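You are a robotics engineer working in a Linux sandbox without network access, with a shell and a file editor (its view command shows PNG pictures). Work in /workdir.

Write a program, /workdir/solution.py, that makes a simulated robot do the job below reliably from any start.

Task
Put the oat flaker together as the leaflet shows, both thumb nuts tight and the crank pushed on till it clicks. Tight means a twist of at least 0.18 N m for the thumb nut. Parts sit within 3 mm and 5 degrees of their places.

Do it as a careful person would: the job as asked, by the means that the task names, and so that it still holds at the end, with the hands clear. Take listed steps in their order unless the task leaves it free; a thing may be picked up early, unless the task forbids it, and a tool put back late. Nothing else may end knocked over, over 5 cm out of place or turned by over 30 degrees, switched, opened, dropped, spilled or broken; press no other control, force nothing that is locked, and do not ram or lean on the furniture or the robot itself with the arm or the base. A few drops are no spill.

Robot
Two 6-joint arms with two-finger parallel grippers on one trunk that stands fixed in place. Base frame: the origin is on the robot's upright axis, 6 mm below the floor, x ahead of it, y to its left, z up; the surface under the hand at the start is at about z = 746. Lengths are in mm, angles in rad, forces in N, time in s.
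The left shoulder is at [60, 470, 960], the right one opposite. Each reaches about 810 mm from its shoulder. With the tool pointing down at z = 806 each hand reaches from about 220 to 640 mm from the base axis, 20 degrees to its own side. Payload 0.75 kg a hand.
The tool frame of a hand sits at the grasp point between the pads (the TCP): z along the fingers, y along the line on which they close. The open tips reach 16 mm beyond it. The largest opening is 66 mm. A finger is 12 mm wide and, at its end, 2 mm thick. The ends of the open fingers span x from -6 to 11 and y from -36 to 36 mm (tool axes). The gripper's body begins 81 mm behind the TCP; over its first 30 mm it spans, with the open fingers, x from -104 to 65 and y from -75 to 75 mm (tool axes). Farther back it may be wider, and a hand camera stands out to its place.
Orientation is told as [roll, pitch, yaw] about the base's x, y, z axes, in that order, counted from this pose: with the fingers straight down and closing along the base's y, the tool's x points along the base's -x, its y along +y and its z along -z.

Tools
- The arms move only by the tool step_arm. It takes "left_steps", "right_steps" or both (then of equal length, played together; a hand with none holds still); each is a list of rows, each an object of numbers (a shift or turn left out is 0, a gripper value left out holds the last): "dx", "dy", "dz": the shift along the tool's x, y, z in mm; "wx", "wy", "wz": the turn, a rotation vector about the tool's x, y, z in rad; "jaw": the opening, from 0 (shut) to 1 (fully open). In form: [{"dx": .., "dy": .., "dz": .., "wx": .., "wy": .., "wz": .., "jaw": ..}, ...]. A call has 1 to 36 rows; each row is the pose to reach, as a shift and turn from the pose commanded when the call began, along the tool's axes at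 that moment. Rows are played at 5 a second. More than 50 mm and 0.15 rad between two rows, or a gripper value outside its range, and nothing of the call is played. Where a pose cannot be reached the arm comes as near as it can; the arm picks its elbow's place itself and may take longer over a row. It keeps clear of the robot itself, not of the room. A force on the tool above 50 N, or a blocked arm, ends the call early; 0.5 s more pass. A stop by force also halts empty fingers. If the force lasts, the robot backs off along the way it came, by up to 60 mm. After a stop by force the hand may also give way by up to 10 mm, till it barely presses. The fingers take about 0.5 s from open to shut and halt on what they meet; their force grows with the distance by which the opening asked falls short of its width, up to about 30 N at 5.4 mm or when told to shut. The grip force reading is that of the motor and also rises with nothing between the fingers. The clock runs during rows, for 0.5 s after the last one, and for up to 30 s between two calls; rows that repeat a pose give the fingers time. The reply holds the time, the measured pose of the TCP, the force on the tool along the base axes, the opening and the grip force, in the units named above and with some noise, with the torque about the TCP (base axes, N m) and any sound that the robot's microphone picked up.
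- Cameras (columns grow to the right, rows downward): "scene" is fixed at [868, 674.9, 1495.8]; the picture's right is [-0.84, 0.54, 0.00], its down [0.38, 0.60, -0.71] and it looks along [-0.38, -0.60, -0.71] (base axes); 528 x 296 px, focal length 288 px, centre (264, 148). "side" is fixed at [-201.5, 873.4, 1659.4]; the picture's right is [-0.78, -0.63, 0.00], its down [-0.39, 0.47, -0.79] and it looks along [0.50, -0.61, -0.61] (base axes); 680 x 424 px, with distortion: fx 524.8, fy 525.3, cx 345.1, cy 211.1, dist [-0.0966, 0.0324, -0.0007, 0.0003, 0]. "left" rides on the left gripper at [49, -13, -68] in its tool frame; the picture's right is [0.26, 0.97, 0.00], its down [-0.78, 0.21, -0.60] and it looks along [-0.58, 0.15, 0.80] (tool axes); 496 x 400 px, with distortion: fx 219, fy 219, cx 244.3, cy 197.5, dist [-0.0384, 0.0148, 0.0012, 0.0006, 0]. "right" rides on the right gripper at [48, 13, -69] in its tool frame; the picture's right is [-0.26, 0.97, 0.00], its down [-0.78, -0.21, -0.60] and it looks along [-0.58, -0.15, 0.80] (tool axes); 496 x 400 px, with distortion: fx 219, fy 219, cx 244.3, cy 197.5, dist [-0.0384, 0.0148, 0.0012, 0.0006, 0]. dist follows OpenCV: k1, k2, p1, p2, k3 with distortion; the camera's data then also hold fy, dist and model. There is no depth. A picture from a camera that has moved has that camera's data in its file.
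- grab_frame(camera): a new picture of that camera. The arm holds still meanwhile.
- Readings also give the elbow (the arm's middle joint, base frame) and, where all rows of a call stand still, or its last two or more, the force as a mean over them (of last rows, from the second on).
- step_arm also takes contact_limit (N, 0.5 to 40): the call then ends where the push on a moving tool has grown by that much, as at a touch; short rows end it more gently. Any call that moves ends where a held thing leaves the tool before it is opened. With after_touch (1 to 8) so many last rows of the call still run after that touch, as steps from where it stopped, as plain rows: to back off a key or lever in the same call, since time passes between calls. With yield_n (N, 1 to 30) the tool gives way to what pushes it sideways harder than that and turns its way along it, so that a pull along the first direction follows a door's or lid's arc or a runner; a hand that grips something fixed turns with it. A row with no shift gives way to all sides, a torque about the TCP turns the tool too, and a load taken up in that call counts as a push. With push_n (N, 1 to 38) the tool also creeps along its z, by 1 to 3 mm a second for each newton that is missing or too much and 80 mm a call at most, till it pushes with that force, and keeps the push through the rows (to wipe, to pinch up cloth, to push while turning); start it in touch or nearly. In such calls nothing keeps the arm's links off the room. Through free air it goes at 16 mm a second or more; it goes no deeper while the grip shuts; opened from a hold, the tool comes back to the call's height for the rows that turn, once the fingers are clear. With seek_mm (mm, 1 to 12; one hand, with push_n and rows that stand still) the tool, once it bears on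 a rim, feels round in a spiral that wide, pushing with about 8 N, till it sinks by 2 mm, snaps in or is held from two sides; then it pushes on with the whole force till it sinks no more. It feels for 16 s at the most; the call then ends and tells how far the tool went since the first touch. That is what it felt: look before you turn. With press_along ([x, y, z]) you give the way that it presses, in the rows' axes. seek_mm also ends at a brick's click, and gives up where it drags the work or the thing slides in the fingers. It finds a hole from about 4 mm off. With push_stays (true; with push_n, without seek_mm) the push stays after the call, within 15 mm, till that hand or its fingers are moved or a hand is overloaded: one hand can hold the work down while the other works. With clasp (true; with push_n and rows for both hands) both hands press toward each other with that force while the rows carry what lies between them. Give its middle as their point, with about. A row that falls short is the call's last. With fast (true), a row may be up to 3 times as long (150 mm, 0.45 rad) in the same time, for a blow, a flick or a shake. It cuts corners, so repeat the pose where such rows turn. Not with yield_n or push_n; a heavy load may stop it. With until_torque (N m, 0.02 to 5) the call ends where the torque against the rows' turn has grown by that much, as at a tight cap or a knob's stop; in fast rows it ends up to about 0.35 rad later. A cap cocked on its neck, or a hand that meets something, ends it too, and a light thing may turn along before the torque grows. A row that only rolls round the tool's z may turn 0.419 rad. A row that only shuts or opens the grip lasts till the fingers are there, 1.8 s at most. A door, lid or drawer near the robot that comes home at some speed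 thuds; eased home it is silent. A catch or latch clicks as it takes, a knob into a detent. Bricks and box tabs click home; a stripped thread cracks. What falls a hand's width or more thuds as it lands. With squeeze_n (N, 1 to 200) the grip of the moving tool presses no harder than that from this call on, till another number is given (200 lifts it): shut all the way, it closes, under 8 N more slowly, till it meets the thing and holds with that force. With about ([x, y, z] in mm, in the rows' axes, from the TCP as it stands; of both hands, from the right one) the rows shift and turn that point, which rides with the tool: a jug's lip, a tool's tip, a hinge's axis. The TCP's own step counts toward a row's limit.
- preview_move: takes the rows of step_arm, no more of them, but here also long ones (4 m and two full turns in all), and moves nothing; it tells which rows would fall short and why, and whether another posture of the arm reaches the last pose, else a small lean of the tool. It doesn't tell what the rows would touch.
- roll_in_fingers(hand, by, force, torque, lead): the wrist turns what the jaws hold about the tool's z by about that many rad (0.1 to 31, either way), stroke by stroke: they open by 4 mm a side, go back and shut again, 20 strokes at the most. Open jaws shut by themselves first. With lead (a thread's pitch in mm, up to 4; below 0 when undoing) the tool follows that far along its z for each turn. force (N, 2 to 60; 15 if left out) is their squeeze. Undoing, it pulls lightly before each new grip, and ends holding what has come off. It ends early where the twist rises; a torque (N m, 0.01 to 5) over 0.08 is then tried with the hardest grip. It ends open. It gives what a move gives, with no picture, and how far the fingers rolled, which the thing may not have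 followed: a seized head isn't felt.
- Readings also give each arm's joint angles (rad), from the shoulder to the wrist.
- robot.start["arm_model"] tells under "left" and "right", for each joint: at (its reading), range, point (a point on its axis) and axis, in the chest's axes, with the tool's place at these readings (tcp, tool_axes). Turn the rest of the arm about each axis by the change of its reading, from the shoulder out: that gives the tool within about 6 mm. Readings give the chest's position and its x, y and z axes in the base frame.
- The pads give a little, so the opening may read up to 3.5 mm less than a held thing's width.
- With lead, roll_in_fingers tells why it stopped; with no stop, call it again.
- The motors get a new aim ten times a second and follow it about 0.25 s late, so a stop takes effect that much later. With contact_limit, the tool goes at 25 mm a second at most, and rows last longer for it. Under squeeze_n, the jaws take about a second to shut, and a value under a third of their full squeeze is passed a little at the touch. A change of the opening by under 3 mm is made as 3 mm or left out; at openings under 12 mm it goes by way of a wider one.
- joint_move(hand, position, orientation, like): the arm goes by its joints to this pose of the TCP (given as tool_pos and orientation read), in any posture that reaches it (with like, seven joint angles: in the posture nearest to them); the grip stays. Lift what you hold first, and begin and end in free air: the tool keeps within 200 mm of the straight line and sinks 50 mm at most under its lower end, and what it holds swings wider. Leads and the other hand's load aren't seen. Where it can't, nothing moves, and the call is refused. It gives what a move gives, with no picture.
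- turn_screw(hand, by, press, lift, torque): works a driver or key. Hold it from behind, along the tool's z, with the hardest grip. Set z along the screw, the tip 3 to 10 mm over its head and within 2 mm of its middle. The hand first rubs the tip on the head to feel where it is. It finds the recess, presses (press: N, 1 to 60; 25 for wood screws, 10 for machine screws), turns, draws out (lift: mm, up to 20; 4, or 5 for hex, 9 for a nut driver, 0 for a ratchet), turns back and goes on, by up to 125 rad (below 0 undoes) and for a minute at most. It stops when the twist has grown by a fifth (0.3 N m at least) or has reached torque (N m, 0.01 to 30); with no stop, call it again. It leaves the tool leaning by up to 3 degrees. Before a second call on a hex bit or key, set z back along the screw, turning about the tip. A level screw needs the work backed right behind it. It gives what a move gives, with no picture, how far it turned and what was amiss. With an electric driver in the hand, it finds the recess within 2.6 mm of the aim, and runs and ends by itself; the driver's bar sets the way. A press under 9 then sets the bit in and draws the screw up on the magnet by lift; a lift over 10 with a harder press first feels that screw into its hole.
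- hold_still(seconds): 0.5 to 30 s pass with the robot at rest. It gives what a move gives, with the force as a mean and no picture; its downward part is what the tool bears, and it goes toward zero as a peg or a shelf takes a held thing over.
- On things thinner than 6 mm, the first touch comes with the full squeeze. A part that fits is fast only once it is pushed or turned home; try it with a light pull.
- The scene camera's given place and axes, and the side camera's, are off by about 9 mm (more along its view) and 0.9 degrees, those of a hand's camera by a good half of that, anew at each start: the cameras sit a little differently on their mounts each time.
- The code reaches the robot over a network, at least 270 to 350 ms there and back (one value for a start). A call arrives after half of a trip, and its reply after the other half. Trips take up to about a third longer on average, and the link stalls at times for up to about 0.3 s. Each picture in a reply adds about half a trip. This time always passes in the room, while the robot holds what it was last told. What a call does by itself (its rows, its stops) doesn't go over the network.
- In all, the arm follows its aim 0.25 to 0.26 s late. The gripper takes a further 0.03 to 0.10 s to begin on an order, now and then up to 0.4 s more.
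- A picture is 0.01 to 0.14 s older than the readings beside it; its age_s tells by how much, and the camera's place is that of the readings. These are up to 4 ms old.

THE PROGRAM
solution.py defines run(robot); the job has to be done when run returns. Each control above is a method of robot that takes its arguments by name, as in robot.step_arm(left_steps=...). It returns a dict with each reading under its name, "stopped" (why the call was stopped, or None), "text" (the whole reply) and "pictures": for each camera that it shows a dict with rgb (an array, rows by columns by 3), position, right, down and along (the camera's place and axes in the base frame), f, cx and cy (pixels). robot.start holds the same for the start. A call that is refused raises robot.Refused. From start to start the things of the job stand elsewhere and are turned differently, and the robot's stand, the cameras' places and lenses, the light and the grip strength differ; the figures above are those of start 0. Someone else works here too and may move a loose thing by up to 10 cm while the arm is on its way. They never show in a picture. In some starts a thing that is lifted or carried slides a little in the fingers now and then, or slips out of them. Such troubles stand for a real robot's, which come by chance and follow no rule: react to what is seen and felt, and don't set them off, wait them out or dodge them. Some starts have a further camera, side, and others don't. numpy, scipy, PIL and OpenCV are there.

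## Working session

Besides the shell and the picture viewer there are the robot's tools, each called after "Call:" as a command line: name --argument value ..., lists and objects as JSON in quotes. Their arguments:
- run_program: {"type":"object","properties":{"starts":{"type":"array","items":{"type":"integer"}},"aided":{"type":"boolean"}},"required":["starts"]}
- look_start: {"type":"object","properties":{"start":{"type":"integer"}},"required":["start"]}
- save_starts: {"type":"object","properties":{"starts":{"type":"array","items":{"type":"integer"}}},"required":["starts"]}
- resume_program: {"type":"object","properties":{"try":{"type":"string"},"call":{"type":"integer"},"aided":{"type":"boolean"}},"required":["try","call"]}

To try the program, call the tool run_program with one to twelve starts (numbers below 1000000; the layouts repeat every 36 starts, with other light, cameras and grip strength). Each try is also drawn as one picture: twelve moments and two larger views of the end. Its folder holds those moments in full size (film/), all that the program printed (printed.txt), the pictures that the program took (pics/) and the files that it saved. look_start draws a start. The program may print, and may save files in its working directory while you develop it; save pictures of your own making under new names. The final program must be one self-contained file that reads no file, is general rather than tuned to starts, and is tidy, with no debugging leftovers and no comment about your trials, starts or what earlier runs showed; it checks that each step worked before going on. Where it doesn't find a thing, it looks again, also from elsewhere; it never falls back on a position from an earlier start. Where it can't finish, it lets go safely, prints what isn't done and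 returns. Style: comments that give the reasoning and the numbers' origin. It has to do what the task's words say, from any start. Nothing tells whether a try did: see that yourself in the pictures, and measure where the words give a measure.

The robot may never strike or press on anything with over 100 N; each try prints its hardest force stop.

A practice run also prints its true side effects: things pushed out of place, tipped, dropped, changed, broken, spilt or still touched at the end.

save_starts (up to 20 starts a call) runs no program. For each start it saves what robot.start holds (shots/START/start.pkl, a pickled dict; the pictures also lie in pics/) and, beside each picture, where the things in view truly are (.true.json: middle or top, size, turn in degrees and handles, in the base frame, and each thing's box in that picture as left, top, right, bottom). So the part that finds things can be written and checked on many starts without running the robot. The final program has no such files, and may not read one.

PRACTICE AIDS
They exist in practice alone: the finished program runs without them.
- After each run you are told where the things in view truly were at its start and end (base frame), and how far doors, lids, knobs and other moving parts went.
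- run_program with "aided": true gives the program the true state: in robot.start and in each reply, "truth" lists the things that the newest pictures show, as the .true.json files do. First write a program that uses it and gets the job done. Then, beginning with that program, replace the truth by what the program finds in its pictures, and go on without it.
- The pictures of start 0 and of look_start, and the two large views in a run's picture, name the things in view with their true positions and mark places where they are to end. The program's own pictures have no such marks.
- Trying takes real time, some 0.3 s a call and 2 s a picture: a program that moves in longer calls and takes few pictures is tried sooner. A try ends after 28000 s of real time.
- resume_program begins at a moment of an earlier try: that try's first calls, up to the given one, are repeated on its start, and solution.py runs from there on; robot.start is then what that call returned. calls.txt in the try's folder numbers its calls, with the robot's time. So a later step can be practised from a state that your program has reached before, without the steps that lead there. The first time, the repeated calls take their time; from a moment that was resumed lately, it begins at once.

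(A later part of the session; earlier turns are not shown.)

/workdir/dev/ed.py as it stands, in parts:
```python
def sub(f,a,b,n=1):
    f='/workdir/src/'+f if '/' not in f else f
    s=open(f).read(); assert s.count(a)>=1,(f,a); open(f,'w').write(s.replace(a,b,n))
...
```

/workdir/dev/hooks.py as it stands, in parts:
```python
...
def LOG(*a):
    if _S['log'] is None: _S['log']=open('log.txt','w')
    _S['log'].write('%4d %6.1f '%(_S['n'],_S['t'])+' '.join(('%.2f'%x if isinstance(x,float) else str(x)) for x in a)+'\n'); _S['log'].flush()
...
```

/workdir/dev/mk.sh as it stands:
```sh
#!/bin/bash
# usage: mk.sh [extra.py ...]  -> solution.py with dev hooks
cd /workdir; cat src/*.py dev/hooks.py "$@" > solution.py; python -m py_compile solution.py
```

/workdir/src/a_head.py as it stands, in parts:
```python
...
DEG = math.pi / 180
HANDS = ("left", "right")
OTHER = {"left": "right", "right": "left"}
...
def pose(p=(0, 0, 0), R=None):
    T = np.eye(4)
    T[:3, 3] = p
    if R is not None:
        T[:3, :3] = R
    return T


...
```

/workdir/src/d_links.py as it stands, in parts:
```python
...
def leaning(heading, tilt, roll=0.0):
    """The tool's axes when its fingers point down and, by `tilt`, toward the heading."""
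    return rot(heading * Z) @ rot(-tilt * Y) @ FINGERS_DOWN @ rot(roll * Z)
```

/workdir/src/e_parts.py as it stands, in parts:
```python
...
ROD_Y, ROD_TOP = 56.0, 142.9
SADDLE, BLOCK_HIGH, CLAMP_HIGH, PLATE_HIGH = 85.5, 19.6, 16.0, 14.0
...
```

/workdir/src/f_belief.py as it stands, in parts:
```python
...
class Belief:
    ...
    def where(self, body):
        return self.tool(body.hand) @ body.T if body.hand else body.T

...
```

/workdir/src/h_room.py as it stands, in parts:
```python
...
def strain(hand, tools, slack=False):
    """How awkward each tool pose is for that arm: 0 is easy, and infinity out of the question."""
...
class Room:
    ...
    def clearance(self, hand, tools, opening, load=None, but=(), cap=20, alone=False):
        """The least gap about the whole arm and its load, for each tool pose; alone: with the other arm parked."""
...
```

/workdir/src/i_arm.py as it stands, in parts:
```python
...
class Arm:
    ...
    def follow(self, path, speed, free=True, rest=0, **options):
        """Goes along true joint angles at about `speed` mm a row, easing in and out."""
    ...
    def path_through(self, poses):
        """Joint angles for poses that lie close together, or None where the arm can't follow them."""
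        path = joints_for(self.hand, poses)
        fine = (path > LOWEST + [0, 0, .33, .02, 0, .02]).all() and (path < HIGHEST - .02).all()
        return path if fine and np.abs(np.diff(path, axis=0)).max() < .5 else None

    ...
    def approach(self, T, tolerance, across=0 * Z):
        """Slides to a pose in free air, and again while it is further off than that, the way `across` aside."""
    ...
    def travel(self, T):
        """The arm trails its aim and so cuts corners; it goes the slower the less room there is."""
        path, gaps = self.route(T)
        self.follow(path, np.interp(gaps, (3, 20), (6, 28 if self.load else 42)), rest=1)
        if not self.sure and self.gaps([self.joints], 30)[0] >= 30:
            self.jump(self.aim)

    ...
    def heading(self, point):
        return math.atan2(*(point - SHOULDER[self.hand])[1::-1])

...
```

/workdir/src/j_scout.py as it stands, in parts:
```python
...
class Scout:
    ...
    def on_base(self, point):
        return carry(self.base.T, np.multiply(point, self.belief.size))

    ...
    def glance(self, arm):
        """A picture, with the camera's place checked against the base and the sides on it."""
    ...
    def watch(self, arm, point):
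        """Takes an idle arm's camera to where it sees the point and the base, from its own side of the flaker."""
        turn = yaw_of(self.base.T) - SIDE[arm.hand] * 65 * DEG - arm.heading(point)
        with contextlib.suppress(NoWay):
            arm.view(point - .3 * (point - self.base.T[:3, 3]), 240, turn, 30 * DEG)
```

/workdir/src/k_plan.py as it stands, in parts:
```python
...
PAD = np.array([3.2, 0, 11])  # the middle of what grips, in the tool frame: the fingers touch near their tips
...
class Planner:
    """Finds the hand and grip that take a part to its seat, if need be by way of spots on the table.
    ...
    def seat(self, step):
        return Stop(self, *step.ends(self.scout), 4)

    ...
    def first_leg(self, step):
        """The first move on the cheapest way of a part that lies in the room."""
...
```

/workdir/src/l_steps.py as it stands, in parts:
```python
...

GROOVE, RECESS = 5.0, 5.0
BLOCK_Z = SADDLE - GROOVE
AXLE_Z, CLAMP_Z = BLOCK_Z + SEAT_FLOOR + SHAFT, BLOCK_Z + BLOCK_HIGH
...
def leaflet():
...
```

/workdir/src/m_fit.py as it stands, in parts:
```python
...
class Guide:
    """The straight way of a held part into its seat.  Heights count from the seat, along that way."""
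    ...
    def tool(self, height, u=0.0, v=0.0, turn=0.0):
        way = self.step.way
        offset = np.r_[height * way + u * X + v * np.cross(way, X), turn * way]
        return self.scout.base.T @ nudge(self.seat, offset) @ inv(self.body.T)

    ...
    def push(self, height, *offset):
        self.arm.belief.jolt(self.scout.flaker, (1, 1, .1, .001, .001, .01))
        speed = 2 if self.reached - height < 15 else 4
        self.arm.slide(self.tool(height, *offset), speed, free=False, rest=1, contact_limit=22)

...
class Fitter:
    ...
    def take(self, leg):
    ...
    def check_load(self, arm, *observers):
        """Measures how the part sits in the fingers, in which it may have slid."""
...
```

```bash
cd /workdir && cat src/j_scout.py src/g_search.py
```

```text
# ---------------------------------------------------------------- seeing the work

# On which side of the base each kind of part is laid out, and how many there are.
KIT = {"side": ("left", 2), "plate": ("left", 1), "cup": ("left", 1), "clamp": ("left", 2), "block": ("left", 2),
       "nut": ("left", 2), "brush": ("left", 1), "lid": ("right", 1), "hopper": ("right", 1),
       "long roller": ("right", 1), "short roller": ("right", 1), "crank": ("right", 1)}


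class Scout:
    """Finds the base, the trays and the parts, and keeps the belief about them fresh."""

    def __init__(self, belief, room, arms):
        self.belief, self.room, self.arms = belief, room, arms
        self.base, self.lost_at, self.seated = None, None, dict.fromkeys(HANDS, 0)

    def of_kind(self, *kinds):
        return [body for body in self.belief.bodies if body.kind in kinds]

    @property
    def trays(self):
        return self.of_kind("left tray", "right tray")

    @property
    def flaker(self):
        return [self.base] + [body for body in self.belief.bodies if body.fitted]

    @property
    def loose(self):
        return [body for body in self.of_kind(*KIT) if not body.fitted and not body.hand]

    def lacks(self, kind):
        return len(self.of_kind(kind)) < KIT[kind][1]

    def on_base(self, point):
        return carry(self.base.T, np.multiply(point, self.belief.size))

    def floor_under(self, points):
        """The height of the tray's floor or the table under each point."""
        height = np.full(len(points), self.on_base(-BASE_HIGH * Z)[2])
        for tray in self.trays:
            inside = (np.abs(carry(inv(tray.T), points)[:, :2]) < TRAY * self.belief.size).all(1)
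            height[inside] += TRAY_FLOOR * self.belief.size
        return height

    def check_seat(self, arm, pic):
        """The open fingers in the picture tell how the camera sits on the hand."""
        belief, hand = self.belief, arm.hand
        if self.seated[hand] < 3 and arm.width > 65.5:
            M, H = belief.sight(hand, arm.tool, belief.tool_rows(hand), sized=False)
            match = Match(pic, open_fingers(), M, 1.0, H @ belief.P @ H.T + belief.FLOOR / 4, tries=8)
            if match.share > .6 and match.surprise < 5:
                belief.accept(match, M, H, 1.0)
                self.seated[hand] += 1

    def refresh(self, arm, pic, body, extra=None):
        """Takes in a body if the picture shows it about where it is expected.

        Gives True if so, False if it is plainly not there, and None if the picture can't tell.
        """
        match, usual = self.belief.match(arm.hand, pic, body, extra), LOOKS[body.kind][2]
        if match.share > .7 * usual and match.length > 45 and match.seen > .2 and match.surprise < 5:
            if extra is not None:
                self.belief.loosen(body, extra)
            self.belief.take(arm.hand, body, match)
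            return True
        return False if match.seen > .6 and match.length > 60 and match.all_round < .5 * usual else None

    def glance(self, arm):
        """A picture, with the camera's place checked against the base and the sides on it."""
        pic = arm.look()
        self.check_seat(arm, pic)
        for body in self.flaker:
            if body.kind in ("base", "side", "plate"):
                self.refresh(arm, pic, body)
        return pic

    def review(self, arm, pic):
        """Checks the loose things near the camera, and forgets those that are gone."""
        eye = self.belief.camera(arm.hand)[:3, 3]
        for body in sorted(self.trays + self.loose, key=lambda b: -b.shape.radius):
            if np.linalg.norm(body.T[:3, 3] - eye) < 300 + body.shape.radius:
                if self.refresh(arm, pic, body) is False and not self.refresh(arm, pic, body, (5, 5, 1, .03, .03, .15)):
                    self.forget(body)

    def forget(self, body):
        self.lost_at = self.belief.where(body)[:3, 3]
        self.belief.bodies.remove(body)

    def find_base(self):
        arm, belief = self.arms["right"], self.belief
        for x, y in ((380, -80), (420, -10), (330, -190), (300, -60), (450, -150)):
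            arm.travel(pose((x, y, 1070), leaning(.3, 20 * DEG)))
            pic = arm.look()
            self.check_seat(arm, pic)
            view = View(belief, "right", pic)
            # the table is at about 746, give or take the robot's stand and the uncorrected arm
            rough = view.guesses("base", np.eye(4), spots_about(pose((490, -60, 760)), (200, 240), 8),
                                 np.arange(-24, 25, 6) * DEG, view.unexplained())
            P = np.diag(np.square((12, 12, 20, .05, .05, .06)))
            matches = [view.match(SHAPES["base"], T, P) for T in distinct(SHAPES["base"], rough, 6)]
            for match in sorted(matches, key=lambda m: -m.share):
                if match.share > .5 and match.seen > .6 and view.paint("base", match) > .6:
                    T = view.camera @ match.T
                    self.base = belief.add(Body("base", level(T[:3, 3], yaw_of(T))), (40, 40, 30, .0005, .0005, .15))
                    belief.take("right", self.base, match)
                    self.room.frame = self.base.T
                    return
        raise Trouble("the base is not to be seen")

    def calibrate(self, arm):
        """Views of the base from several sides tell the joints' zero errors apart from the base's place."""
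        inward, good, self.room.unseen = -SIDE[arm.hand], 0, 170
        for turn, tilt, roll in ((0, 25, 0), (.7, 5, 0), (-.8, 35, 0), (-.2, 55, 1.3), (.3, 45, -1), (-.4, 15, .5),
                                 (0, 40, 0), (.5, 25, 0)):
            arm.view(self.on_base((0, 0, 40)), 215, turn * inward, tilt * DEG, roll * inward)
            pic = arm.look()
            self.check_seat(arm, pic)
            match = self.belief.match(arm.hand, pic, self.base, tries=4 if good > 1 else 12)
            if match.share > .52 and match.seen > .5:
                self.belief.take(arm.hand, self.base, match)
                self.room.frame = self.base.T
                good += 1
            if good >= 5:
                return
        if good < 3:
            raise Trouble(f"the {arm.hand} camera can't make out the base")

    def green_oblong(self, views, side):
        """The tray's pose on that side of the base that covers most green and least bare table, and how much."""
        step, half = 5, 90
        centre = self.room.frame @ pose((60, side * 500, -BASE_HIGH))
        spots = spots_about(centre, (step * half,) * 2, step) + TRAY_FLOOR * Z
        votes, voters = np.zeros(len(spots)), np.full(len(spots), 1e-3)
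        for view in views:
            points = carry(view.back, spots)
            shown = view.shows(points, view.robot)
            votes += shown * view.lookup(view.colour["green"] - .7 * view.colour["pale"], points)
            voters += shown
        plan, best = (votes / voters).reshape(2 * half + 1, -1).astype(np.float32), (-np.inf, None)
        box = tuple(round(length * self.belief.size / step) for length in 2 * TRAY[::-1])
        for degrees in range(-88, 90, 2):
            askew = cv2.warpAffine(plan, cv2.getRotationMatrix2D((half, half), -degrees, 1), plan.shape)
            _, most, _, (v, u) = cv2.minMaxLoc(cv2.blur(askew, box, borderType=cv2.BORDER_CONSTANT))
            if most > best[0]:
                best = most, centre @ level(0 * Z, degrees * DEG) @ pose(step * np.array([u - half, v - half, 0]))
        return best

    def seek_tray(self, views, hand):
        """Takes in that side's tray if the views bear it out; gives where it most likely is."""
        kind = hand + " tray"
        if self.of_kind(kind):
            return self.of_kind(kind)[0].T
        cover, T = self.green_oblong(views, SIDE[hand])
        sighting = Sighting(kind, T, (6, 6, 1.5, .004, .004, .03), views)
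        if cover > .3 and sighting.merit > .55:
            self.belief.add(Body(kind, sighting.T), (2, 2, 1, .003, .003, .008))
        return T if cover > .15 else self.room.frame @ pose((-30, SIDE[hand] * 320, -BASE_HIGH))

    def seek(self, views, kind, fallen):
        """Finds as many parts of a kind as are missing, on the table and the trays; gives the doubtful ones."""
        # small parts may stand aslant on a tray's rim
        shape, lean = SHAPES[kind], .2 if kind in ("nut", "cup") else .1 if fallen else .05
        spread, hunches = (4, 4, 3, lean, lean, .15), []
        for view in views[::-1]:
            if not self.lacks(kind):
                break
            if (kind, fallen) not in view.leads:
                under = level(view.camera[:3, 3] + 100 * view.camera[:3, 2])
                spots = spots_about(under, (340, 340), 4 if shape.radius < 40 else 6)
                # the cradles hold the rollers 4 mm above the floor
                spots[:, 2] = self.floor_under(spots) + 4 * ("roller" in kind)
                spots = spots[carry(inv(self.room.frame), spots)[:, 0] > -240]
                free = view.unexplained()
                rough = [guess for rest, yaws in rests(kind, self.belief.size, fallen)
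                         for guess in view.guesses(kind, rest, spots, yaws, free)]
                view.leads[kind, fallen] = [T for T in distinct(shape, rough, 8 if fallen else 5)
                                            if Sighting(kind, T, spread, [view]).merit > .3]
            order = sorted(views, key=lambda other: other is not view)
            sightings = [Sighting(kind, T, spread, order) for T in view.leads[kind, fallen]]
            for best in sorted(sightings, key=lambda s: -s.merit):
                if best.merit > .4 and self.lacks(kind) and self.room.free(shape, best.T, self.trays) > -3:
                    if best.merit > .72:
                        self.belief.add(Body(kind, best.T), (3, 3, 2, .05, .05, .05))
                    else:
                        hunches.append(best)
        return hunches

    def outlook(self, arm, point, distance, turn, tilt):
        """A view of the point from above all that is not yet found, in a list; none if there is no way."""
        self.room.unseen = 50 + max([SHAPES[kind].high[2] for kind in filter(self.lacks, KIT)], default=0)
        try:
            arm.view(point, distance, yaw_of(self.room.frame) - arm.heading(point) + SIDE[arm.hand] * turn, tilt * DEG)
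        except NoWay:
            return []
        finally:
            self.room.unseen = 0
        pic = self.glance(arm)
        self.review(arm, pic)
        return [View(self.belief, arm.hand, pic)]

    def survey(self, hand, kinds, near=None):
        """Looks about a point, or that side's tray, till no part of these kinds is missing; says if none is."""
        arm, views, inspected = self.arms[hand], [], []
        self.arms[OTHER[hand]].park()
        outlooks = [(-100, -70, -.3, 0), (-100, 100, .2, 0), (80, 100, .4, 10), (80, -70, -.4, 10), (-10, 10, .9, 25),
                    (-10, 10, -.8, 25), (-170, 10, 0, -10), (170, 10, 0, 15), (-20, -170, -.6, 5), (-20, 200, .6, 5)]
        if near is not None:
            outlooks = [(0, 0, -.4, 5), (0, 0, .6, 15)] + outlooks
        for i, (ahead, out, turn, tilt) in enumerate(outlooks):
            tray = self.seek_tray(views if i >= 4 else [], hand)
            point = (tray[:3, 3] if near is None else near) + self.room.frame[:3, :3] @ [ahead, SIDE[hand] * out, 0]
            views = views[-5:] + self.outlook(arm, point, 300, turn, tilt)
            if i >= 3:
                self.seek_tray(views, hand)
            if i < 1 or i < 6 and not self.of_kind(hand + " tray"):
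                continue
            fallen = near is not None or i >= 7
            hunches = [hunch for kind in kinds for hunch in self.seek(views, kind, fallen)]
            for hunch in sorted(hunches, key=lambda h: -h.merit):
                point = hunch.T[:3, 3]
                if (self.lacks(hunch.kind) and self.room.free(SHAPES[hunch.kind], hunch.T, self.trays) > -3
                        and len(inspected) < i + 2 and all(np.linalg.norm(point - p) > 25 for p in inspected)):
                    inspected.append(point)
                    close = self.outlook(arm, point, 190, -.5, 5) + self.outlook(arm, point, 190, .5, 15)
                    for kind in kinds:
                        self.seek(close, kind, fallen)
            if not any(map(self.lacks, kinds)):
                return True
        return False

    def find_again(self):
        """Seeks what is missing: first where something was lost, then about the trays and the base."""
        places = [(KIT[kind][0], None) for kind in filter(self.lacks, KIT)][:1]
        if self.lost_at is not None and len(self.trays) == 2:
            places.insert(0, ("left" if self.lost_at[1] > 0 else "right", np.r_[self.lost_at[:2], self.room.table]))
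        places += [(hand, self.on_base(-BASE_HIGH * Z)) for hand in HANDS] + [(hand, None) for hand in HANDS]
        for hand, near in places:
            if any(map(self.lacks, KIT)):
                self.survey(hand, list(filter(self.lacks, KIT)), near)
        self.lost_at = None

    def watch(self, arm, point):
        """Takes an idle arm's camera to where it sees the point and the base, from its own side of the flaker."""
        turn = yaw_of(self.base.T) - SIDE[arm.hand] * 65 * DEG - arm.heading(point)
        with contextlib.suppress(NoWay):
            arm.view(point - .3 * (point - self.base.T[:3, 3]), 240, turn, 30 * DEG)

# ---------------------------------------------------------------- finding things anywhere

# A part's colour, the least share of its outline's inside that shows it, and the share of its
# edges that a picture usually shows (the polished rollers mirror what they lie on).
LOOKS = {"base": ("warm", .6, .7), "side": ("warm", .6, .62), "plate": ("warm", .6, .85), "block": ("pale", .5, .6),
         "clamp": ("dark", .4, .75), "nut": ("warm", .5, .75), "cup": ("blue", .05, .57), "brush": ("warm", .2, .6),
         "lid": ("warm", .6, .6), "hopper": ("grey", .4, .66), "long roller": ("grey", .6, .45),
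         "short roller": ("grey", .6, .45), "crank": ("warm", .3, .62), "left tray": ("green", .3, .75),
         "right tray": ("green", .3, .75)}


def colours(pic):
    """How well each pixel fits each colour, from 0 to 1; the table's grey sets the white balance."""
    logs = np.log(cv2.GaussianBlur(pic.rgb.astype(np.float32), (0, 0), 1) + 8)
    red, blue, light = logs[..., 0] - logs[..., 1], logs[..., 2] - logs[..., 1], logs.mean(2)
    table = (np.abs(red) < .15) & (np.abs(blue) < .25) & (light > np.percentile(light, 55))
    if table.sum() > 500:
        red, blue = red - np.median(red[table]), blue - np.median(blue[table])
        light = light - np.median(light[table])

    def over(value, limit, width=.1):
        return np.clip((value - limit) / width + .5, 0, 1).astype(np.float32)

    found = {"warm": over(red - blue, .36, .15) * over(red, .0), "blue": over(blue - red, .3, .15) * over(blue, .05),
             "green": over(-red - blue, .2, .1) * over(-red, .09) * over(-blue, .0)}
    grey = np.clip(1 - sum(found.values()), 0, 1)
    return dict(found, grey=grey, pale=grey * over(light, -.8, .4), dark=grey * over(-light, .6, .4))


class View:
    """A picture with the place of its camera, in which things can be sought later."""

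    def __init__(self, belief, hand, pic):
        self.belief, self.pic, self.colour = belief, pic, colours(pic)
        self.camera = belief.camera(hand)
        self.back, self.leads = inv(self.camera), {}
        self.robot = belief.covers(hand, [body for body in belief.bodies if not body.hand])

    def covers(self, but=()):
        return self.robot + [(b.shape, self.back @ b.T, self.belief.size, 1.0) for b in self.belief.bodies
                             if not b.hand and b not in but and "tray" not in b.kind]

    def shows(self, points, covers):
        """Which of these points, in the camera's frame, are in the picture with nothing in front."""
        free = self.pic.inside(self.pic.project(points)) & (points[:, 2] > 20)
        for shape, T, size, margin in covers:
            back = inv(T)
            free[free] = ~shape.hides(back[:3, 3] / size, carry(back, points[free]) / size, margin - 1)
        return free

    def lookup(self, layer, points, *first):
        uv = np.rint(self.pic.project(points)).astype(int)
        inside = self.pic.inside(uv, 1) & (points[..., 2] > 20)
        return layer[(*first, uv[..., 1] * inside, uv[..., 0] * inside)] * inside

    def unexplained(self):
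        """1 where neither the robot nor a known thing is in the picture."""
        grid = np.mgrid[4:self.pic.h - 4:4, 4:self.pic.w - 4:4]
        free = self.shows(self.pic.rays(np.c_[grid[1].ravel(), grid[0].ravel()]) * 900, self.covers())
        return cv2.resize(free.reshape(grid[0].shape).astype(np.float32), (self.pic.w, self.pic.h))

    def guesses(self, kind, rest, spots, yaws, free):
        """Rough poses with their scores: `rest` turned by one of the yaws and set on one of the spots."""
        shape, size, (colour, least, _) = SHAPES[kind], self.belief.size, LOOKS[kind]
        paint, found = self.colour[colour] * free, []
        # a first sieve: about the spot there is the colour, table or tray, and edges of all directions
        middles = carry(self.back, spots + carry(rest, shape.middle * size))
        width = 1 + int(2 * shape.radius * self.pic.f[0] / max(self.camera[2, 3] - spots[0, 2], 100))
        edges = np.array([cv2.dilate(layer * free, np.ones((width, width))) for layer in self.pic.nearness(4)[::2]])
        ground = cv2.blur(self.colour["pale"] + self.colour["green"], (width + 20, width + 20))
        likely = cv2.blur(paint, (width, width)) * (edges.min(0) > .15) * (ground > .2)
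        spots = spots[self.lookup(likely, middles) > least / 12]
        # which edges show changes little within a tile
        tiles = np.unique(spots[:, :2] // max(100, shape.radius), axis=0, return_inverse=True)[1].ravel()
        for tile, yaw in itertools.product(np.unique(tiles), yaws):
            here = spots[tiles == tile]
            T = self.back @ level(here.mean(0), yaw) @ rest
            shifts = ((here - here.mean(0)) @ self.back[:3, :3].T)[:, None].astype(np.float32)
            inside = self.lookup(paint, shifts + carry(T, shape.filling[:24] * size).astype(np.float32)).mean(1)
            here, shifts, inside = (a[inside > .6 * least] for a in (here, shifts, inside))
            if len(here):
                eye = inv(T)[:3, 3] / size
                p, run, weight, _ = shape.seen_from(eye)
                total = np.cumsum(weight * np.linalg.norm(np.cross(run, unit(p - eye)), axis=1))
                pick = np.searchsorted(total, (np.arange(48) + .5) / 48 * total[-1])
                pick = pick[~shape.hides(eye, p[pick])]
                q = shifts + carry(T, p[pick] * size).astype(np.float32)
                tangent = self.pic.project(q + (run[pick] @ T[:3, :3].T).astype(np.float32)) - self.pic.project(q)
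                bins = np.rint(np.arctan2(tangent[..., 0], -tangent[..., 1]) / math.pi * Picture.BINS).astype(int)
                edges = self.lookup(self.pic.nearness(6 if shape.radius > 100 else 4), q, bins % Picture.BINS)
                # a long thing's ends count as much as its flanks, which any straight edge would match
                t = unit(tangent[len(here) // 2])
                edges = edges @ (t @ np.linalg.inv(t.T @ t + np.eye(2)) * t).sum(1) / 2
                score = edges + .4 * np.minimum(inside / min(1, 1.7 * least), 1)
                found += [(score[i], level(here[i], yaw) @ rest) for i in np.argsort(-score)[:4] if score[i] > .4]
        return found

    def match(self, shape, T, P, but=(), tries=2):
        """Matches a shape that is near T, P being the covariance of that pose."""
        R, prior = both(self.back[:3, :3]), np.eye(7) * self.belief.doubt("size")[0] ** 2
        prior[:6, :6] = R @ P @ R.T
        return Match(self.pic, shape, self.back @ T, self.belief.size, prior, self.covers(but), tries)

    def paint(self, kind, match, but=()):
        """The share of a match's inside that has the part's colour, of what nothing hides."""
        points = carry(match.T, SHAPES[kind].filling * match.size)
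        points = points[self.shows(points, self.covers(but))]
        return self.lookup(self.colour[LOOKS[kind][0]], points).mean() if len(points) else 0.0

    def streaks(self, T, y):
        """How clearly something runs along a roller's axis at y: only the long shaft reaches beyond 70 mm."""
        middle = carry(self.back @ T, np.array([[0, y - 4, 0], [0, y, 0], [0, y + 4, 0]]) * self.belief.size)
        if not self.shows(middle, self.covers()).all():
            return []
        uv = self.pic.project(middle)
        normal = np.tile(unit(uv[2] - uv[0])[::-1] * [1, -1], (3, 1))
        return self.pic.peaks(uv, normal, np.zeros(3), SHAFT * self.pic.f[0] / middle[1, 2])[1][:, :2].mean(1)


def distinct(shape, scored, most):
    """The best poses that differ in more than a symmetry of the shape."""
    kept, clouds = [], []
    for _, T in sorted(scored, key=lambda s: -s[0]):
        cloud = carry(T, shape.filling)
        if all(np.linalg.norm(cloud[:30, None] - other, axis=2).min(1).mean() > 2.5 + shape.radius / 12
               for other in clouds):
            kept.append(T)
            clouds.append(cloud)
            if len(kept) == most:
                break
    return kept


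class Sighting:
    """A thing's pose as several views have it together, and how well they bear it out.

    A look-alike in one picture, such as a nut for the brush seen from above, fails in the others.
    """

    CAMERA = np.diag(np.array([1.2, 1.2, 1.2, .004, .004, .004]) ** 2)  # what the arm's play leaves open

    def __init__(self, kind, T, spread, views, but=()):
        self.kind, shape, P, tally = kind, SHAPES[kind], np.diag(np.square(spread)), [np.zeros(3)]
        for view in views:
            match = view.match(shape, T, P + self.CAMERA, but)
            if match.seen > .2:
                # a view counts by how much of the thing it shows
                tally.append(min(match.seen, 1) ** 2 * np.array([1, match.all_round, view.paint(kind, match, but)]))
                if match.share > .6 * LOOKS[kind][2]:
                    R = both(view.camera[:3, :3])
                    info = R @ match.info[:6, :6] @ R.T
                    info = np.linalg.solve(np.eye(6) + info @ self.CAMERA, info)
                    P = np.linalg.solve(np.eye(6) + P @ info, P)
                    T = nudge(T, P @ info @ gap(view.camera @ match.T, T))
        self.T, self.weight = T, np.sum(tally, 0)[0]
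        self.share, self.paint = np.sum(tally, 0)[1:] / max(self.weight, 1e-6)
        # little seen is little proof
        self.merit = (self.share / LOOKS[kind][2] - .17 / max(self.weight, .1)) * (self.paint > LOOKS[kind][1])
        if "roller" in kind:
            ends = [np.mean([b for view in views for b in view.streaks(T, y)] or [np.nan]) for y in (-81, 81)]
            if ends[1] > .5 or (ends[0] < .5 if kind == "long roller" else ends[0] > .5):
                self.merit = 0


def spots_about(centre, half, step):
    grid = np.mgrid[-half[0]:half[0] + 1:step, -half[1]:half[1] + 1:step].reshape(2, -1).T
    return carry(centre, np.c_[grid, np.zeros(len(grid))])
```

```bash
cd /workdir; ls runs | tail -30; ls runs/013_start7; cat dev/ed.py dev/lg.sh dev/sh.py dev/one.py dev/dry.py
```

```text
002_start1
004_start0
005_start0
006_start0
006_start1
007_start18
007_start8
008_start18
009_start18
010_start0
010_start20
010_start32
010_start6
011_start1
011_start10
011_start14
011_start2
011_start3
011_start4
011_start5
011_start7
011_start8
011_start9
012_start7
012_start8
013_start2
013_start7
013_start8
calls.txt
cp
film
film.png
log.txt
pics
printed.txt
shots
solution.py
def sub(f,a,b,n=1):
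    f='/workdir/src/'+f if '/' not in f else f
    s=open(f).read(); assert s.count(a)>=1,(f,a); open(f,'w').write(s.replace(a,b,n))
def between(f,a,b,new):
    """replace from the start of a up to the start of b (None: the end)"""
    f='/workdir/src/'+f if '/' not in f else f
    s=open(f).read(); i=s.index(a); j=len(s) if b is None else s.index(b,i); open(f,'w').write(s[:i]+new+s[j:])
#!/bin/bash
# lg.sh RUN...: one line for each step
for r in "$@"; do echo "== $r"; grep "ENTRY\|SEAT\|VERIFY\|TROUBLE\|FORGET\|TEXT\|NOLINE\|NOROUTE q" /workdir/runs/$r/log.txt | sed -E 's/^ *([0-9]+) +[0-9.]+ /\1 /; s/^[0-9]+ ENTRY [a-z ]* ([0-9]+) depth (.*) of .*/e\1:\2/; s/^[0-9]+ SEAT .* height /h/; s/ +/ /g; s/\[ /[/g' | awk '/^[eh]-?[0-9]/{printf "%s ",$0; next}{print}' | cut -c1-230; done
"""sh.py RUN n,n,.. [scale cols crop]: pictures with the belief (as it was when taken, or of the end with END=1) drawn in"""
import sys,os
sys.path.insert(0,'/workdir/dev')
import core; from core import *
import io
NS=vars(core)
class U(pickle.Unpickler):
    def persistent_load(s,p): return NS[p[1]] if p[0]=='c' else SHAPES[p[1]] if p[0]=='s' else None
def loads(b): return U(io.BytesIO(b)).load()
def rdir(run): return run if '/' in run else '/workdir/runs/'+run
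def shot(run,n):
    d=pickle.load(open('%s/shots/%03d.pkl'%(rdir(run),n),'rb')); return Picture(d['raw']),d['hand'],loads(d['job'])
def endjob(run,i=-1): return loads(pickle.load(open(sorted(glob.glob(rdir(run)+'/cp/*.pkl'))[i],'rb'))['job'])
def lines(B,hand,pic):
    back=inv(B.camera(hand)); return [Outline(pic,b.shape,back@B.where(b),B.size,B.covers(hand,[b])) for b in B.bodies]
def flip(im,text):
    im=np.ascontiguousarray(im[::-1,::-1]); cv2.putText(im,text,(3,16),0,.55,(255,255,0),1); return im
if __name__=='__main__':
    run=sys.argv[1]; s=float(sys.argv[3]) if len(sys.argv)>3 else 1; cols=int(sys.argv[4]) if len(sys.argv)>4 else 3
    crop=tuple(map(int,sys.argv[5].split(','))) if len(sys.argv)>5 else None; ims=[]
    for n in map(int,sys.argv[2].split(',')):
        pic,hand,job=shot(run,n)
        im=draw(pic,[] if os.environ.get('RAW') else lines(job.belief,hand,pic),int(math.ceil(s)),crop)
        if s!=math.ceil(s): im=cv2.resize(im,None,fx=s/math.ceil(s),fy=s/math.ceil(s),interpolation=cv2.INTER_AREA)
        ims.append(flip(im,'%d %s'%(n,hand)))
    mont(ims,'/workdir/dev/m.png',cols)
"""one.py RUN n:kind,... [scale]: the match of a body in a picture, enlarged"""
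from sh import *
run=sys.argv[1]; s=int(sys.argv[3]) if len(sys.argv)>3 else 3; W=int(sys.argv[4]) if len(sys.argv)>4 else 165; ims=[]
for a in sys.argv[2].split(','):
    n,kind=a.split(':'); pic,hand,job=shot(run,int(n)); B=job.belief; arm=job.arms[hand]
    for b in job.scout.flaker:
        if b.kind in('base','side','plate') and b.kind!=kind: job.scout.refresh(arm,pic,b)
    body=min([b for b in B.bodies if b.kind.startswith(kind)],key=lambda b:np.linalg.norm((B.where(b)-arm.tool)[:3,3])-200*bool(b.hand))
    m=B.match(hand,pic,body); l=getattr(m,'line',None); c=pic.project(carry(inv(B.camera(hand))@B.where(body),body.shape.middle))
    crop=(c[0]-W/2,c[1]-W/2,W,W); d=gap(B.camera(hand)@m.T,B.where(body))
    print(a,'share %.2f round %.2f seen %.2f sur %.1f'%(m.share,m.all_round,m.seen,m.surprise),d[:3],d[3:]/DEG)
    if os.environ.get('BOTH'): ims.append(flip(draw(pic,[],s,crop,1),a))
    ims.append(flip(draw(pic,[l],s,crop,1),a))
mont(ims,'/workdir/dev/m.png',int(os.environ.get('COLS',3)))
"""dry.py RUN...: kinematic dry run of solution.py's work() from a prepared belief; pictures are stubbed"""
import sys,os,pickle,glob,time
os.environ["OMP_NUM_THREADS"]=os.environ["OPENBLAS_NUM_THREADS"]="1"
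os.makedirs('/tmp/dry%d'%os.getpid(),exist_ok=True); os.chdir('/tmp/dry%d'%os.getpid())
exec(compile(open('/workdir/solution.py').read(),'/workdir/solution.py','exec'))
class Fake:
    class Refused(Exception): pass
    def __init__(s): s.start={}; s.t=0; s.stop=0
    def bind(s,job):
        s.job=job; s.cmd={h:job.arms[h].aim.copy() for h in HANDS}; s.q={h:job.belief.q[h].copy() for h in HANDS}; s.w=dict(job.belief.jaws)
    def rep(s,stopped=None):
        r=dict(stopped=stopped,text='',time_s=s.t)
        for h in HANDS:
            sg=-1 if h=='left' else 1
            r[h+'_joint angles']=np.insert(s.q[h]*[sg,1,1,sg,1,sg],2,0); r[h+'_gripper_width']=s.w[h]; r[h+'_ft_force']=[0,0,0]; r[h+'_moment']=[0,0,0]
        return r
    def go(s,h,T):
        c=joints_for(h,T); assert np.isfinite(c).all(),'unreachable'; s.cmd[h]=c; tau=s.job.belief.torques(h,c); d=Arm.DRAG+Arm.DRAG_PER_TORQUE*abs(tau)
        s.q[h]=np.clip(s.q[h],c+Arm.SAG*tau-d,c+Arm.SAG*tau+d); s.t+=.2
    def joint_move(s,hand,position,orientation,like): s.go(hand,pose(position,Rotation.from_euler('xyz',orientation).as_matrix()@FINGERS_DOWN)); return s.rep()
    def hold_still(s,seconds): return s.rep()
    def step_arm(s,**k):
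        for h in HANDS:
            if h+'_steps' in k:
                T=tool_at(h,s.cmd[h]); assert len(k[h+'_steps'])<=36
                for r in k[h+'_steps']:
                    s.go(h,T@pose([r['dx'],r['dy'],r['dz']],rot([r['wx'],r['wy'],r['wz']]))); s.w[h]=max(r['jaw']*66,s.stop if r['jaw']==0 else 0)
        s.t+=.9; return s.rep()
Arm.look=lambda s:None; Scout.glance=lambda s,a:None; Scout.review=lambda s,a,p:None; Scout.refresh=lambda s,*a:True
_check=lambda n:LOG('CP',n)
fake=Fake(); _wrap(Fitter,'take',before=lambda s,l: setattr(fake,'stop',l.width-1))
for run_ in sys.argv[1:]:
    _S['robot']=_Spy(fake); _S['n']=0; fake.t=0; f='/workdir/dev/prep_%s.pkl'%run_; t=time.time()
    job=_S['job']=_loads(open(f,'rb').read()) if os.path.exists(f) else _loads(pickle.load(open(sorted(glob.glob('/workdir/runs/%s/cp/*.pkl'%run_))[0],'rb'))['job'])
    for a in job.arms.values(): a.robot=_S['robot']
    job.scout.lost_at=None; job.room.unseen=0; job.fitter=Fitter(job.scout); fake.bind(job); have={k:len(job.scout.of_kind(k)) for k in KIT}; job.steps=[]
    for st in leaflet():
        if have[st.kind]: have[st.kind]-=1; job.steps.append(st)
    try: job.work(); res='ok'
    except Trouble as e: res=repr(e)
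    print(run_,res,'calls',_S['n'],'sim %.0f cpu %.0f'%(fake.t,time.time()-t),'not done',[s.name for s in job.steps if not s.done],os.getcwd())
```

View /workdir/start0/pics/000_side.png

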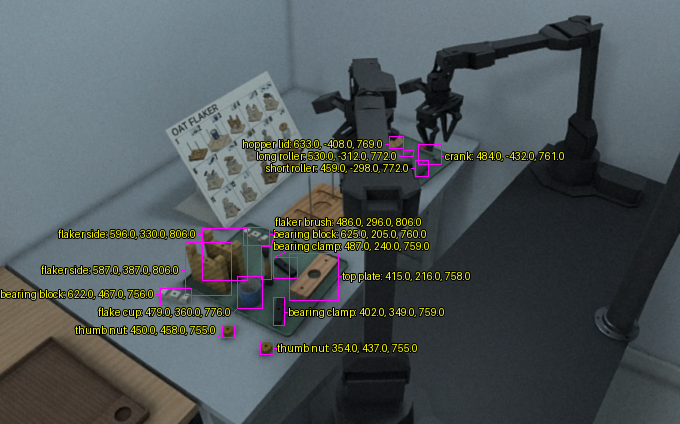

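View /workdir/runs/013_start7/film.png

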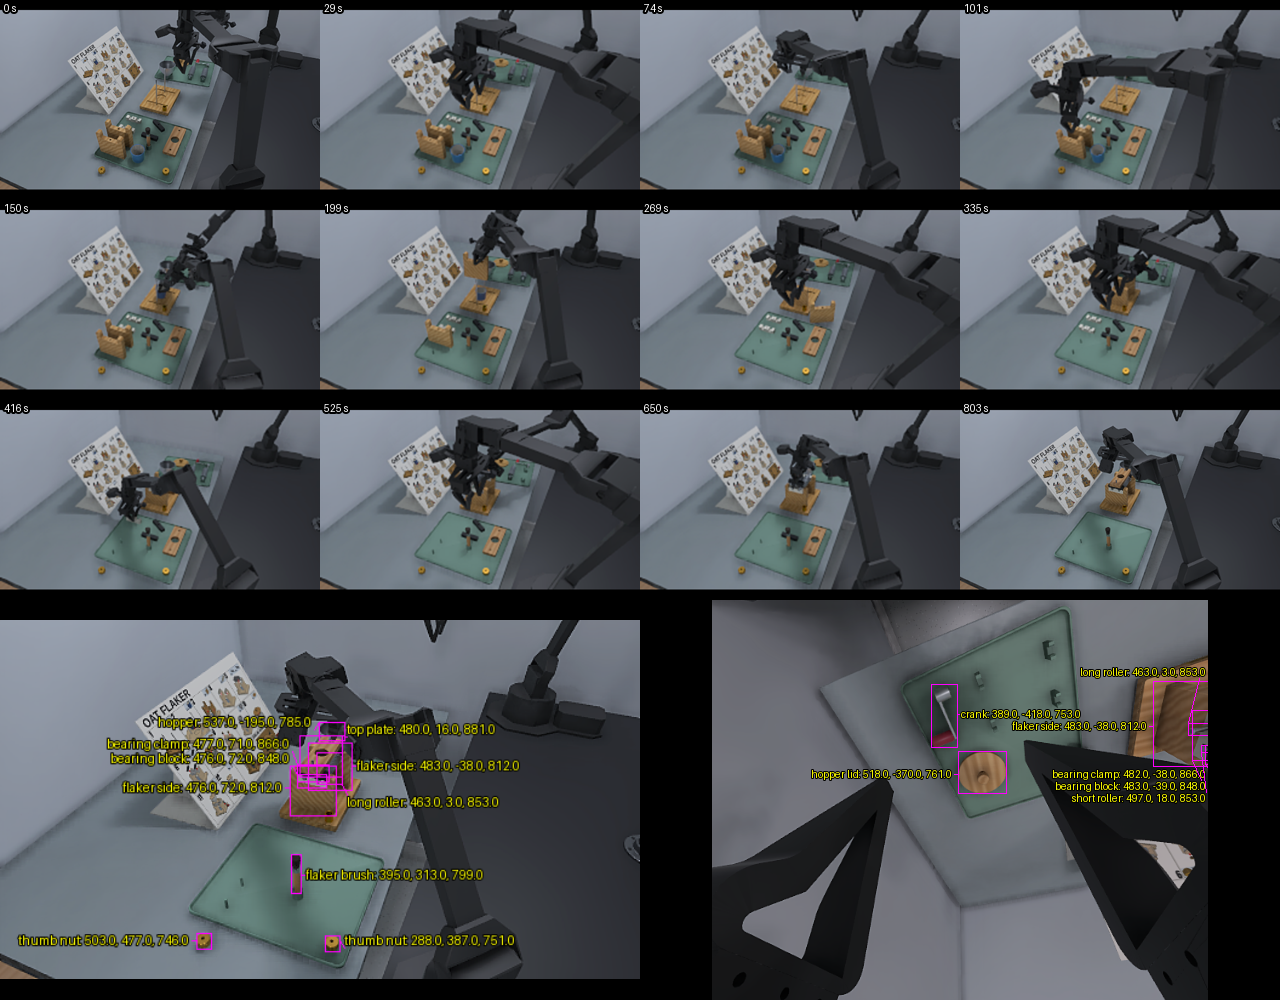

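```bash
cd /workdir && dev/lg.sh 013_start7; tail -32 runs/013_start7/log.txt; tail -5 runs/013_start7/calls.txt; cat runs/013_start7/printed.txt | tail; ls runs/013_start7/film
```

```text
== 013_start7
e0:6.0 h-1.2 61 VERIFY cup True [-0.53 -0.74 -0.17] [-1.01 -0.65 0.03]
e0:9.7 e0:7.4 h-2.4 85 VERIFY left side True [0.03 0.47 -2.2 ] [-0.02 -0.51 0.04]
e0:9.5 e0:1.1 e1:6.2 h-1.2 132 VERIFY right side True [-0.54 0.5 -1.97] [0.28 0.25 0.24]
e0:9.0 h-0.9 155 VERIFY left block True [1.12 1.53 1.67] [1.41 -1.82 0.11]
e0:13.6 h-1.4 192 VERIFY right block True [0.22 -0.34 -0.03] [0.43 1.13 -0.27]
e0:9.8 h-1.2 217 VERIFY short roller True [0.23 -1.45 -0.64] [-0.07 0.46 -0.33]
e0:10.6 h-2.0 239 VERIFY long roller True [-2.05 -3.9 0.75] [0.27 0.19 -0.41]
e0:9.7 h22.3 260 VERIFY left clamp True [-1.84 -0.54 0.73] [1.42 0.03 0.31]
e0:13.9 h2.8 298 VERIFY right clamp True [0.41 -0.14 3.04] [-3.88 0.81 -0.17]
e0:10.3 h3.0 321 VERIFY plate True [0.54 -0.58 0.37] [0.23 0.21 0.1 ]
 318  796.7   move left v4 to [487.5  23.1 896.4] err [ 0.7 -0.8  5. ] [-0.6 -0.1  0. ] w 52.2 F [0.7, -0.5, 5.6]
 318  796.7 SEAT plate height 3.0
 319  798.9   grip left 66.0 -> 66.0
 320  802.2   move left v6 to [485.6  33.7 948.8] err [-0.8 -0.2 -1.6] [ 0.3  0.1 -0.1] w 66.0 F [0.2, -1.8, -5.0]
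 321  802.2 PIC 96 left
 321  802.2   match side share 0.57 len 187 seen 0.35 sur 0.9 [-0.54  0.06 -0.13] [ 0.   -0.14  0.21]
 321  802.2   match side share 0.58 len 247 seen 0.39 sur 1.7 [-0.11 -0.28 -0.22] [ 0.08 -0.06 -0.03]
 321  802.2   match plate share 0.78 len 925 seen 0.93 sur 1.7 [-0.62  0.51 -3.05] [0.94 0.19 0.37]
 321  802.2 VERIFY plate True [ 0.54 -0.58  0.37] [0.23 0.21 0.1 ]
 321  802.2 size 0.98
 321  802.2 left zero [ 16.29  -7.36   1.83 -40.39 -28.15  40.54] give [ 0.    0.29 -0.75  0.15  0.75  0.  ] seat [ -0.69  -2.18  -1.08 -11.59   6.49  -3.05] learnt [-2.  3.  5.  2.  0.  3.  1. -1. -3. -2. -2. -4.]
 321  802.2 right zero [  3.35  -8.     0.35  -6.87 -40.32  30.2 ] give [ 0.    0.06  0.98  2.28 -2.36  0.  ] seat [  5.22   0.3   -3.87  -6.68 -12.42   4.  ] learnt [-3. -0.  2.  1. -3.  3. -1. -3.  3. -3. -2. -2.]
 321  802.2 BODY base [486.7  16.4 820.6] yaw 3 tilt 0.2 
 321  802.2 BODY right tray [ 470.6 -314.3  750. ] yaw 7 tilt 0.2 
 321  802.2 BODY lid [ 528.3 -370.2  757.9] yaw 0 tilt 0.0 
 321  802.2 BODY hopper [ 543.9 -195.5  786.8] yaw 0 tilt 1.1 
 321  802.2 BODY long roller [468.1  -0.2 855.8] yaw 3 tilt 135.1 fitted
 321  802.2 BODY short roller [503.9  16.  854.7] yaw 3 tilt 29.7 fitted
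 321  802.2 BODY crank [ 396.9 -420.   752.7] yaw 10 tilt 90.3 
 321  802.2 BODY left tray [427.2 292.6 757.7] yaw 3 tilt 0.1 
 321  802.2 BODY side [483.1  71.6 812.6] yaw -177 tilt 0.2 fitted
 321  802.2 BODY side [489.7 -38.3 813.1] yaw 3 tilt 0.2 fitted
 321  802.2 BODY plate [487.2  15.9 883.5] yaw 3 tilt 0.1 fitted
 321  802.2 BODY cup [485.9  16.  783.4] yaw -87 tilt 1.3 fitted
 321  802.2 BODY clamp [481.9  70.4 868.9] yaw 4 tilt 1.3 fitted
 321  802.2 BODY clamp [490.3 -37.8 871.8] yaw -177 tilt 4.1 fitted
 321  802.2 BODY block [484.4  72.2 852.8] yaw 3 tilt 2.3 fitted
 321  802.2 BODY block [490.1 -38.7 851.4] yaw 3 tilt 1.1 fitted
 321  802.2 BODY nut [508.8 477.6 747.8] yaw 60 tilt 4.2 
 321  802.2 BODY nut [293.8 386.7 751.9] yaw -1 tilt 1.7 
 321  802.2 BODY brush [401.9 314.2 800.4] yaw -0 tilt 2.6 
 321  802.2 CHECKPOINT end cpu 51
317 794.2 s step_arm
318 796.7 s step_arm
319 798.9 s step_arm
320 802.2 s step_arm
321 802.6 s grab_frame
00_0s.png
01_29s.png
02_74s.png
03_101s.png
04_150s.png
05_199s.png
06_269s.png
07_335s.png
08_416s.png
09_525s.png
10_650s.png
11_803s.png
```

```bash
cd /workdir/dev && python - <<'E'
from ed import *
sub('m_fit.py',", free=False, rest=1, contact_limit=22)",", free=False, rest=1)")
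sub('l_steps.py',"GROOVE, RECESS = 5.0, 5.0\nBLOCK_Z = SADDLE - GROOVE","GROOVE, RECESS, BLOCK_Z = 6.5, 5.0, 80.0")
E
cat > x2.py <<'E'
RESUME='/workdir/runs/013_start7/cp/0321.pkl'
def M(arm): return np.array(_S['last'][arm.hand+'_moment'])
def TR(name):
    for t in _S.get('truth') or []:
        if name in str(t.get('name','')): LOG('TRUTH',{k:v for k,v in t.items() if k not in('box','handles')})
def sweep(job,hand,centre,body):
    best=(0,)
    hs=np.arange(-180,181,10)*DEG+job.arms[hand].heading(centre)
    for tilt in np.arange(0,61,7.5)*DEG:
        tools=np.array([pose(centre-leaning(h,tilt)@PAD,leaning(h,tilt)) for h in hs[::-1]])
        ok=np.isfinite(strain(hand,tools))
        ok[ok]=job.room.clearance(hand,tools[ok],36,but=[body,job.scout.base],cap=5,alone=True)>2 if ok.any() else []
        i=j=18
        if not ok[18]: continue
        while i>0 and ok[i-1]: i-=1
        while j<36 and ok[j+1]: j+=1
        LOG('sweep',hand,tilt/DEG,(i-18)*10,(j-18)*10)
        if j-i>best[0]: best=(j-i,tools[i:j+1])
    return best
def resumed(job):
    job.steps=[s for s in leaflet()]; step=job.steps[10]
    scout,fitter,B=job.scout,job.fitter,job.belief
    for h in HANDS:
        for y in (ROD_Y,-ROD_Y): LOG(y); sweep(job,h,scout.on_base((0,y,ROD_TOP+12)),None)
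    legs=[Planner(scout,b).first_leg(step) for b in scout.loose if b.kind=='nut']
    leg=min(filter(None,legs),key=lambda l:l.cost); arm=fitter.take(leg); body=leg.body
    planner=Planner(scout,body); stop=planner.seat(step); side=HANDS.index(arm.hand)
    LOG(stop.costs[side,0])
    ok=np.isfinite(stop.costs[side,0]); i=j=int(np.argmin(stop.costs[side,0]))
    while ok[(j+1)%24] and stop.costs[side,0][(j+1)%24]<4 and j-i<8: j+=1
    while ok[(i-1)%24] and stop.costs[side,0][(i-1)%24]<4 and j-i<12: i-=1
    span=(j-i)*15*DEG; LOG('span',span/DEG)
    guide=Guide(fitter,arm,step,stop.poses[j%24]); other=job.arms[OTHER[arm.hand]]
    arm.travel(guide.tool(guide.mouth+12))
    scout.watch(other,B.where(body)[:3,3])
    arm.approach(guide.tool(guide.mouth+6),3); fitter.check_load(arm,other); TR('nut')
    arm.approach(guide.tool(guide.mouth+3),1,across=Z)
    for d in (2,5,8):
        guide.push(guide.mouth-d); LOG('pushed',d,'depth',guide.mouth-guide.reached,M(arm))
    fitter.check_load(arm,other); TR('nut')
    h=guide.reached-2
    for k in range(3):
        path=arm.path_through([guide.tool(h,0,0,-t) for t in np.linspace(span*k/3,span*(k+1)/3,6)])
        arm.follow(path[1:],20,free=False,rest=1); LOG('turned','depth',guide.mouth-guide.reached,M(arm))
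    scout.glance(other); TR('nut'); scout.glance(arm)
    job.x=(guide,span,body)
E
cd .. && dev/mk.sh dev/x2.py
```

```text
(no output)
```

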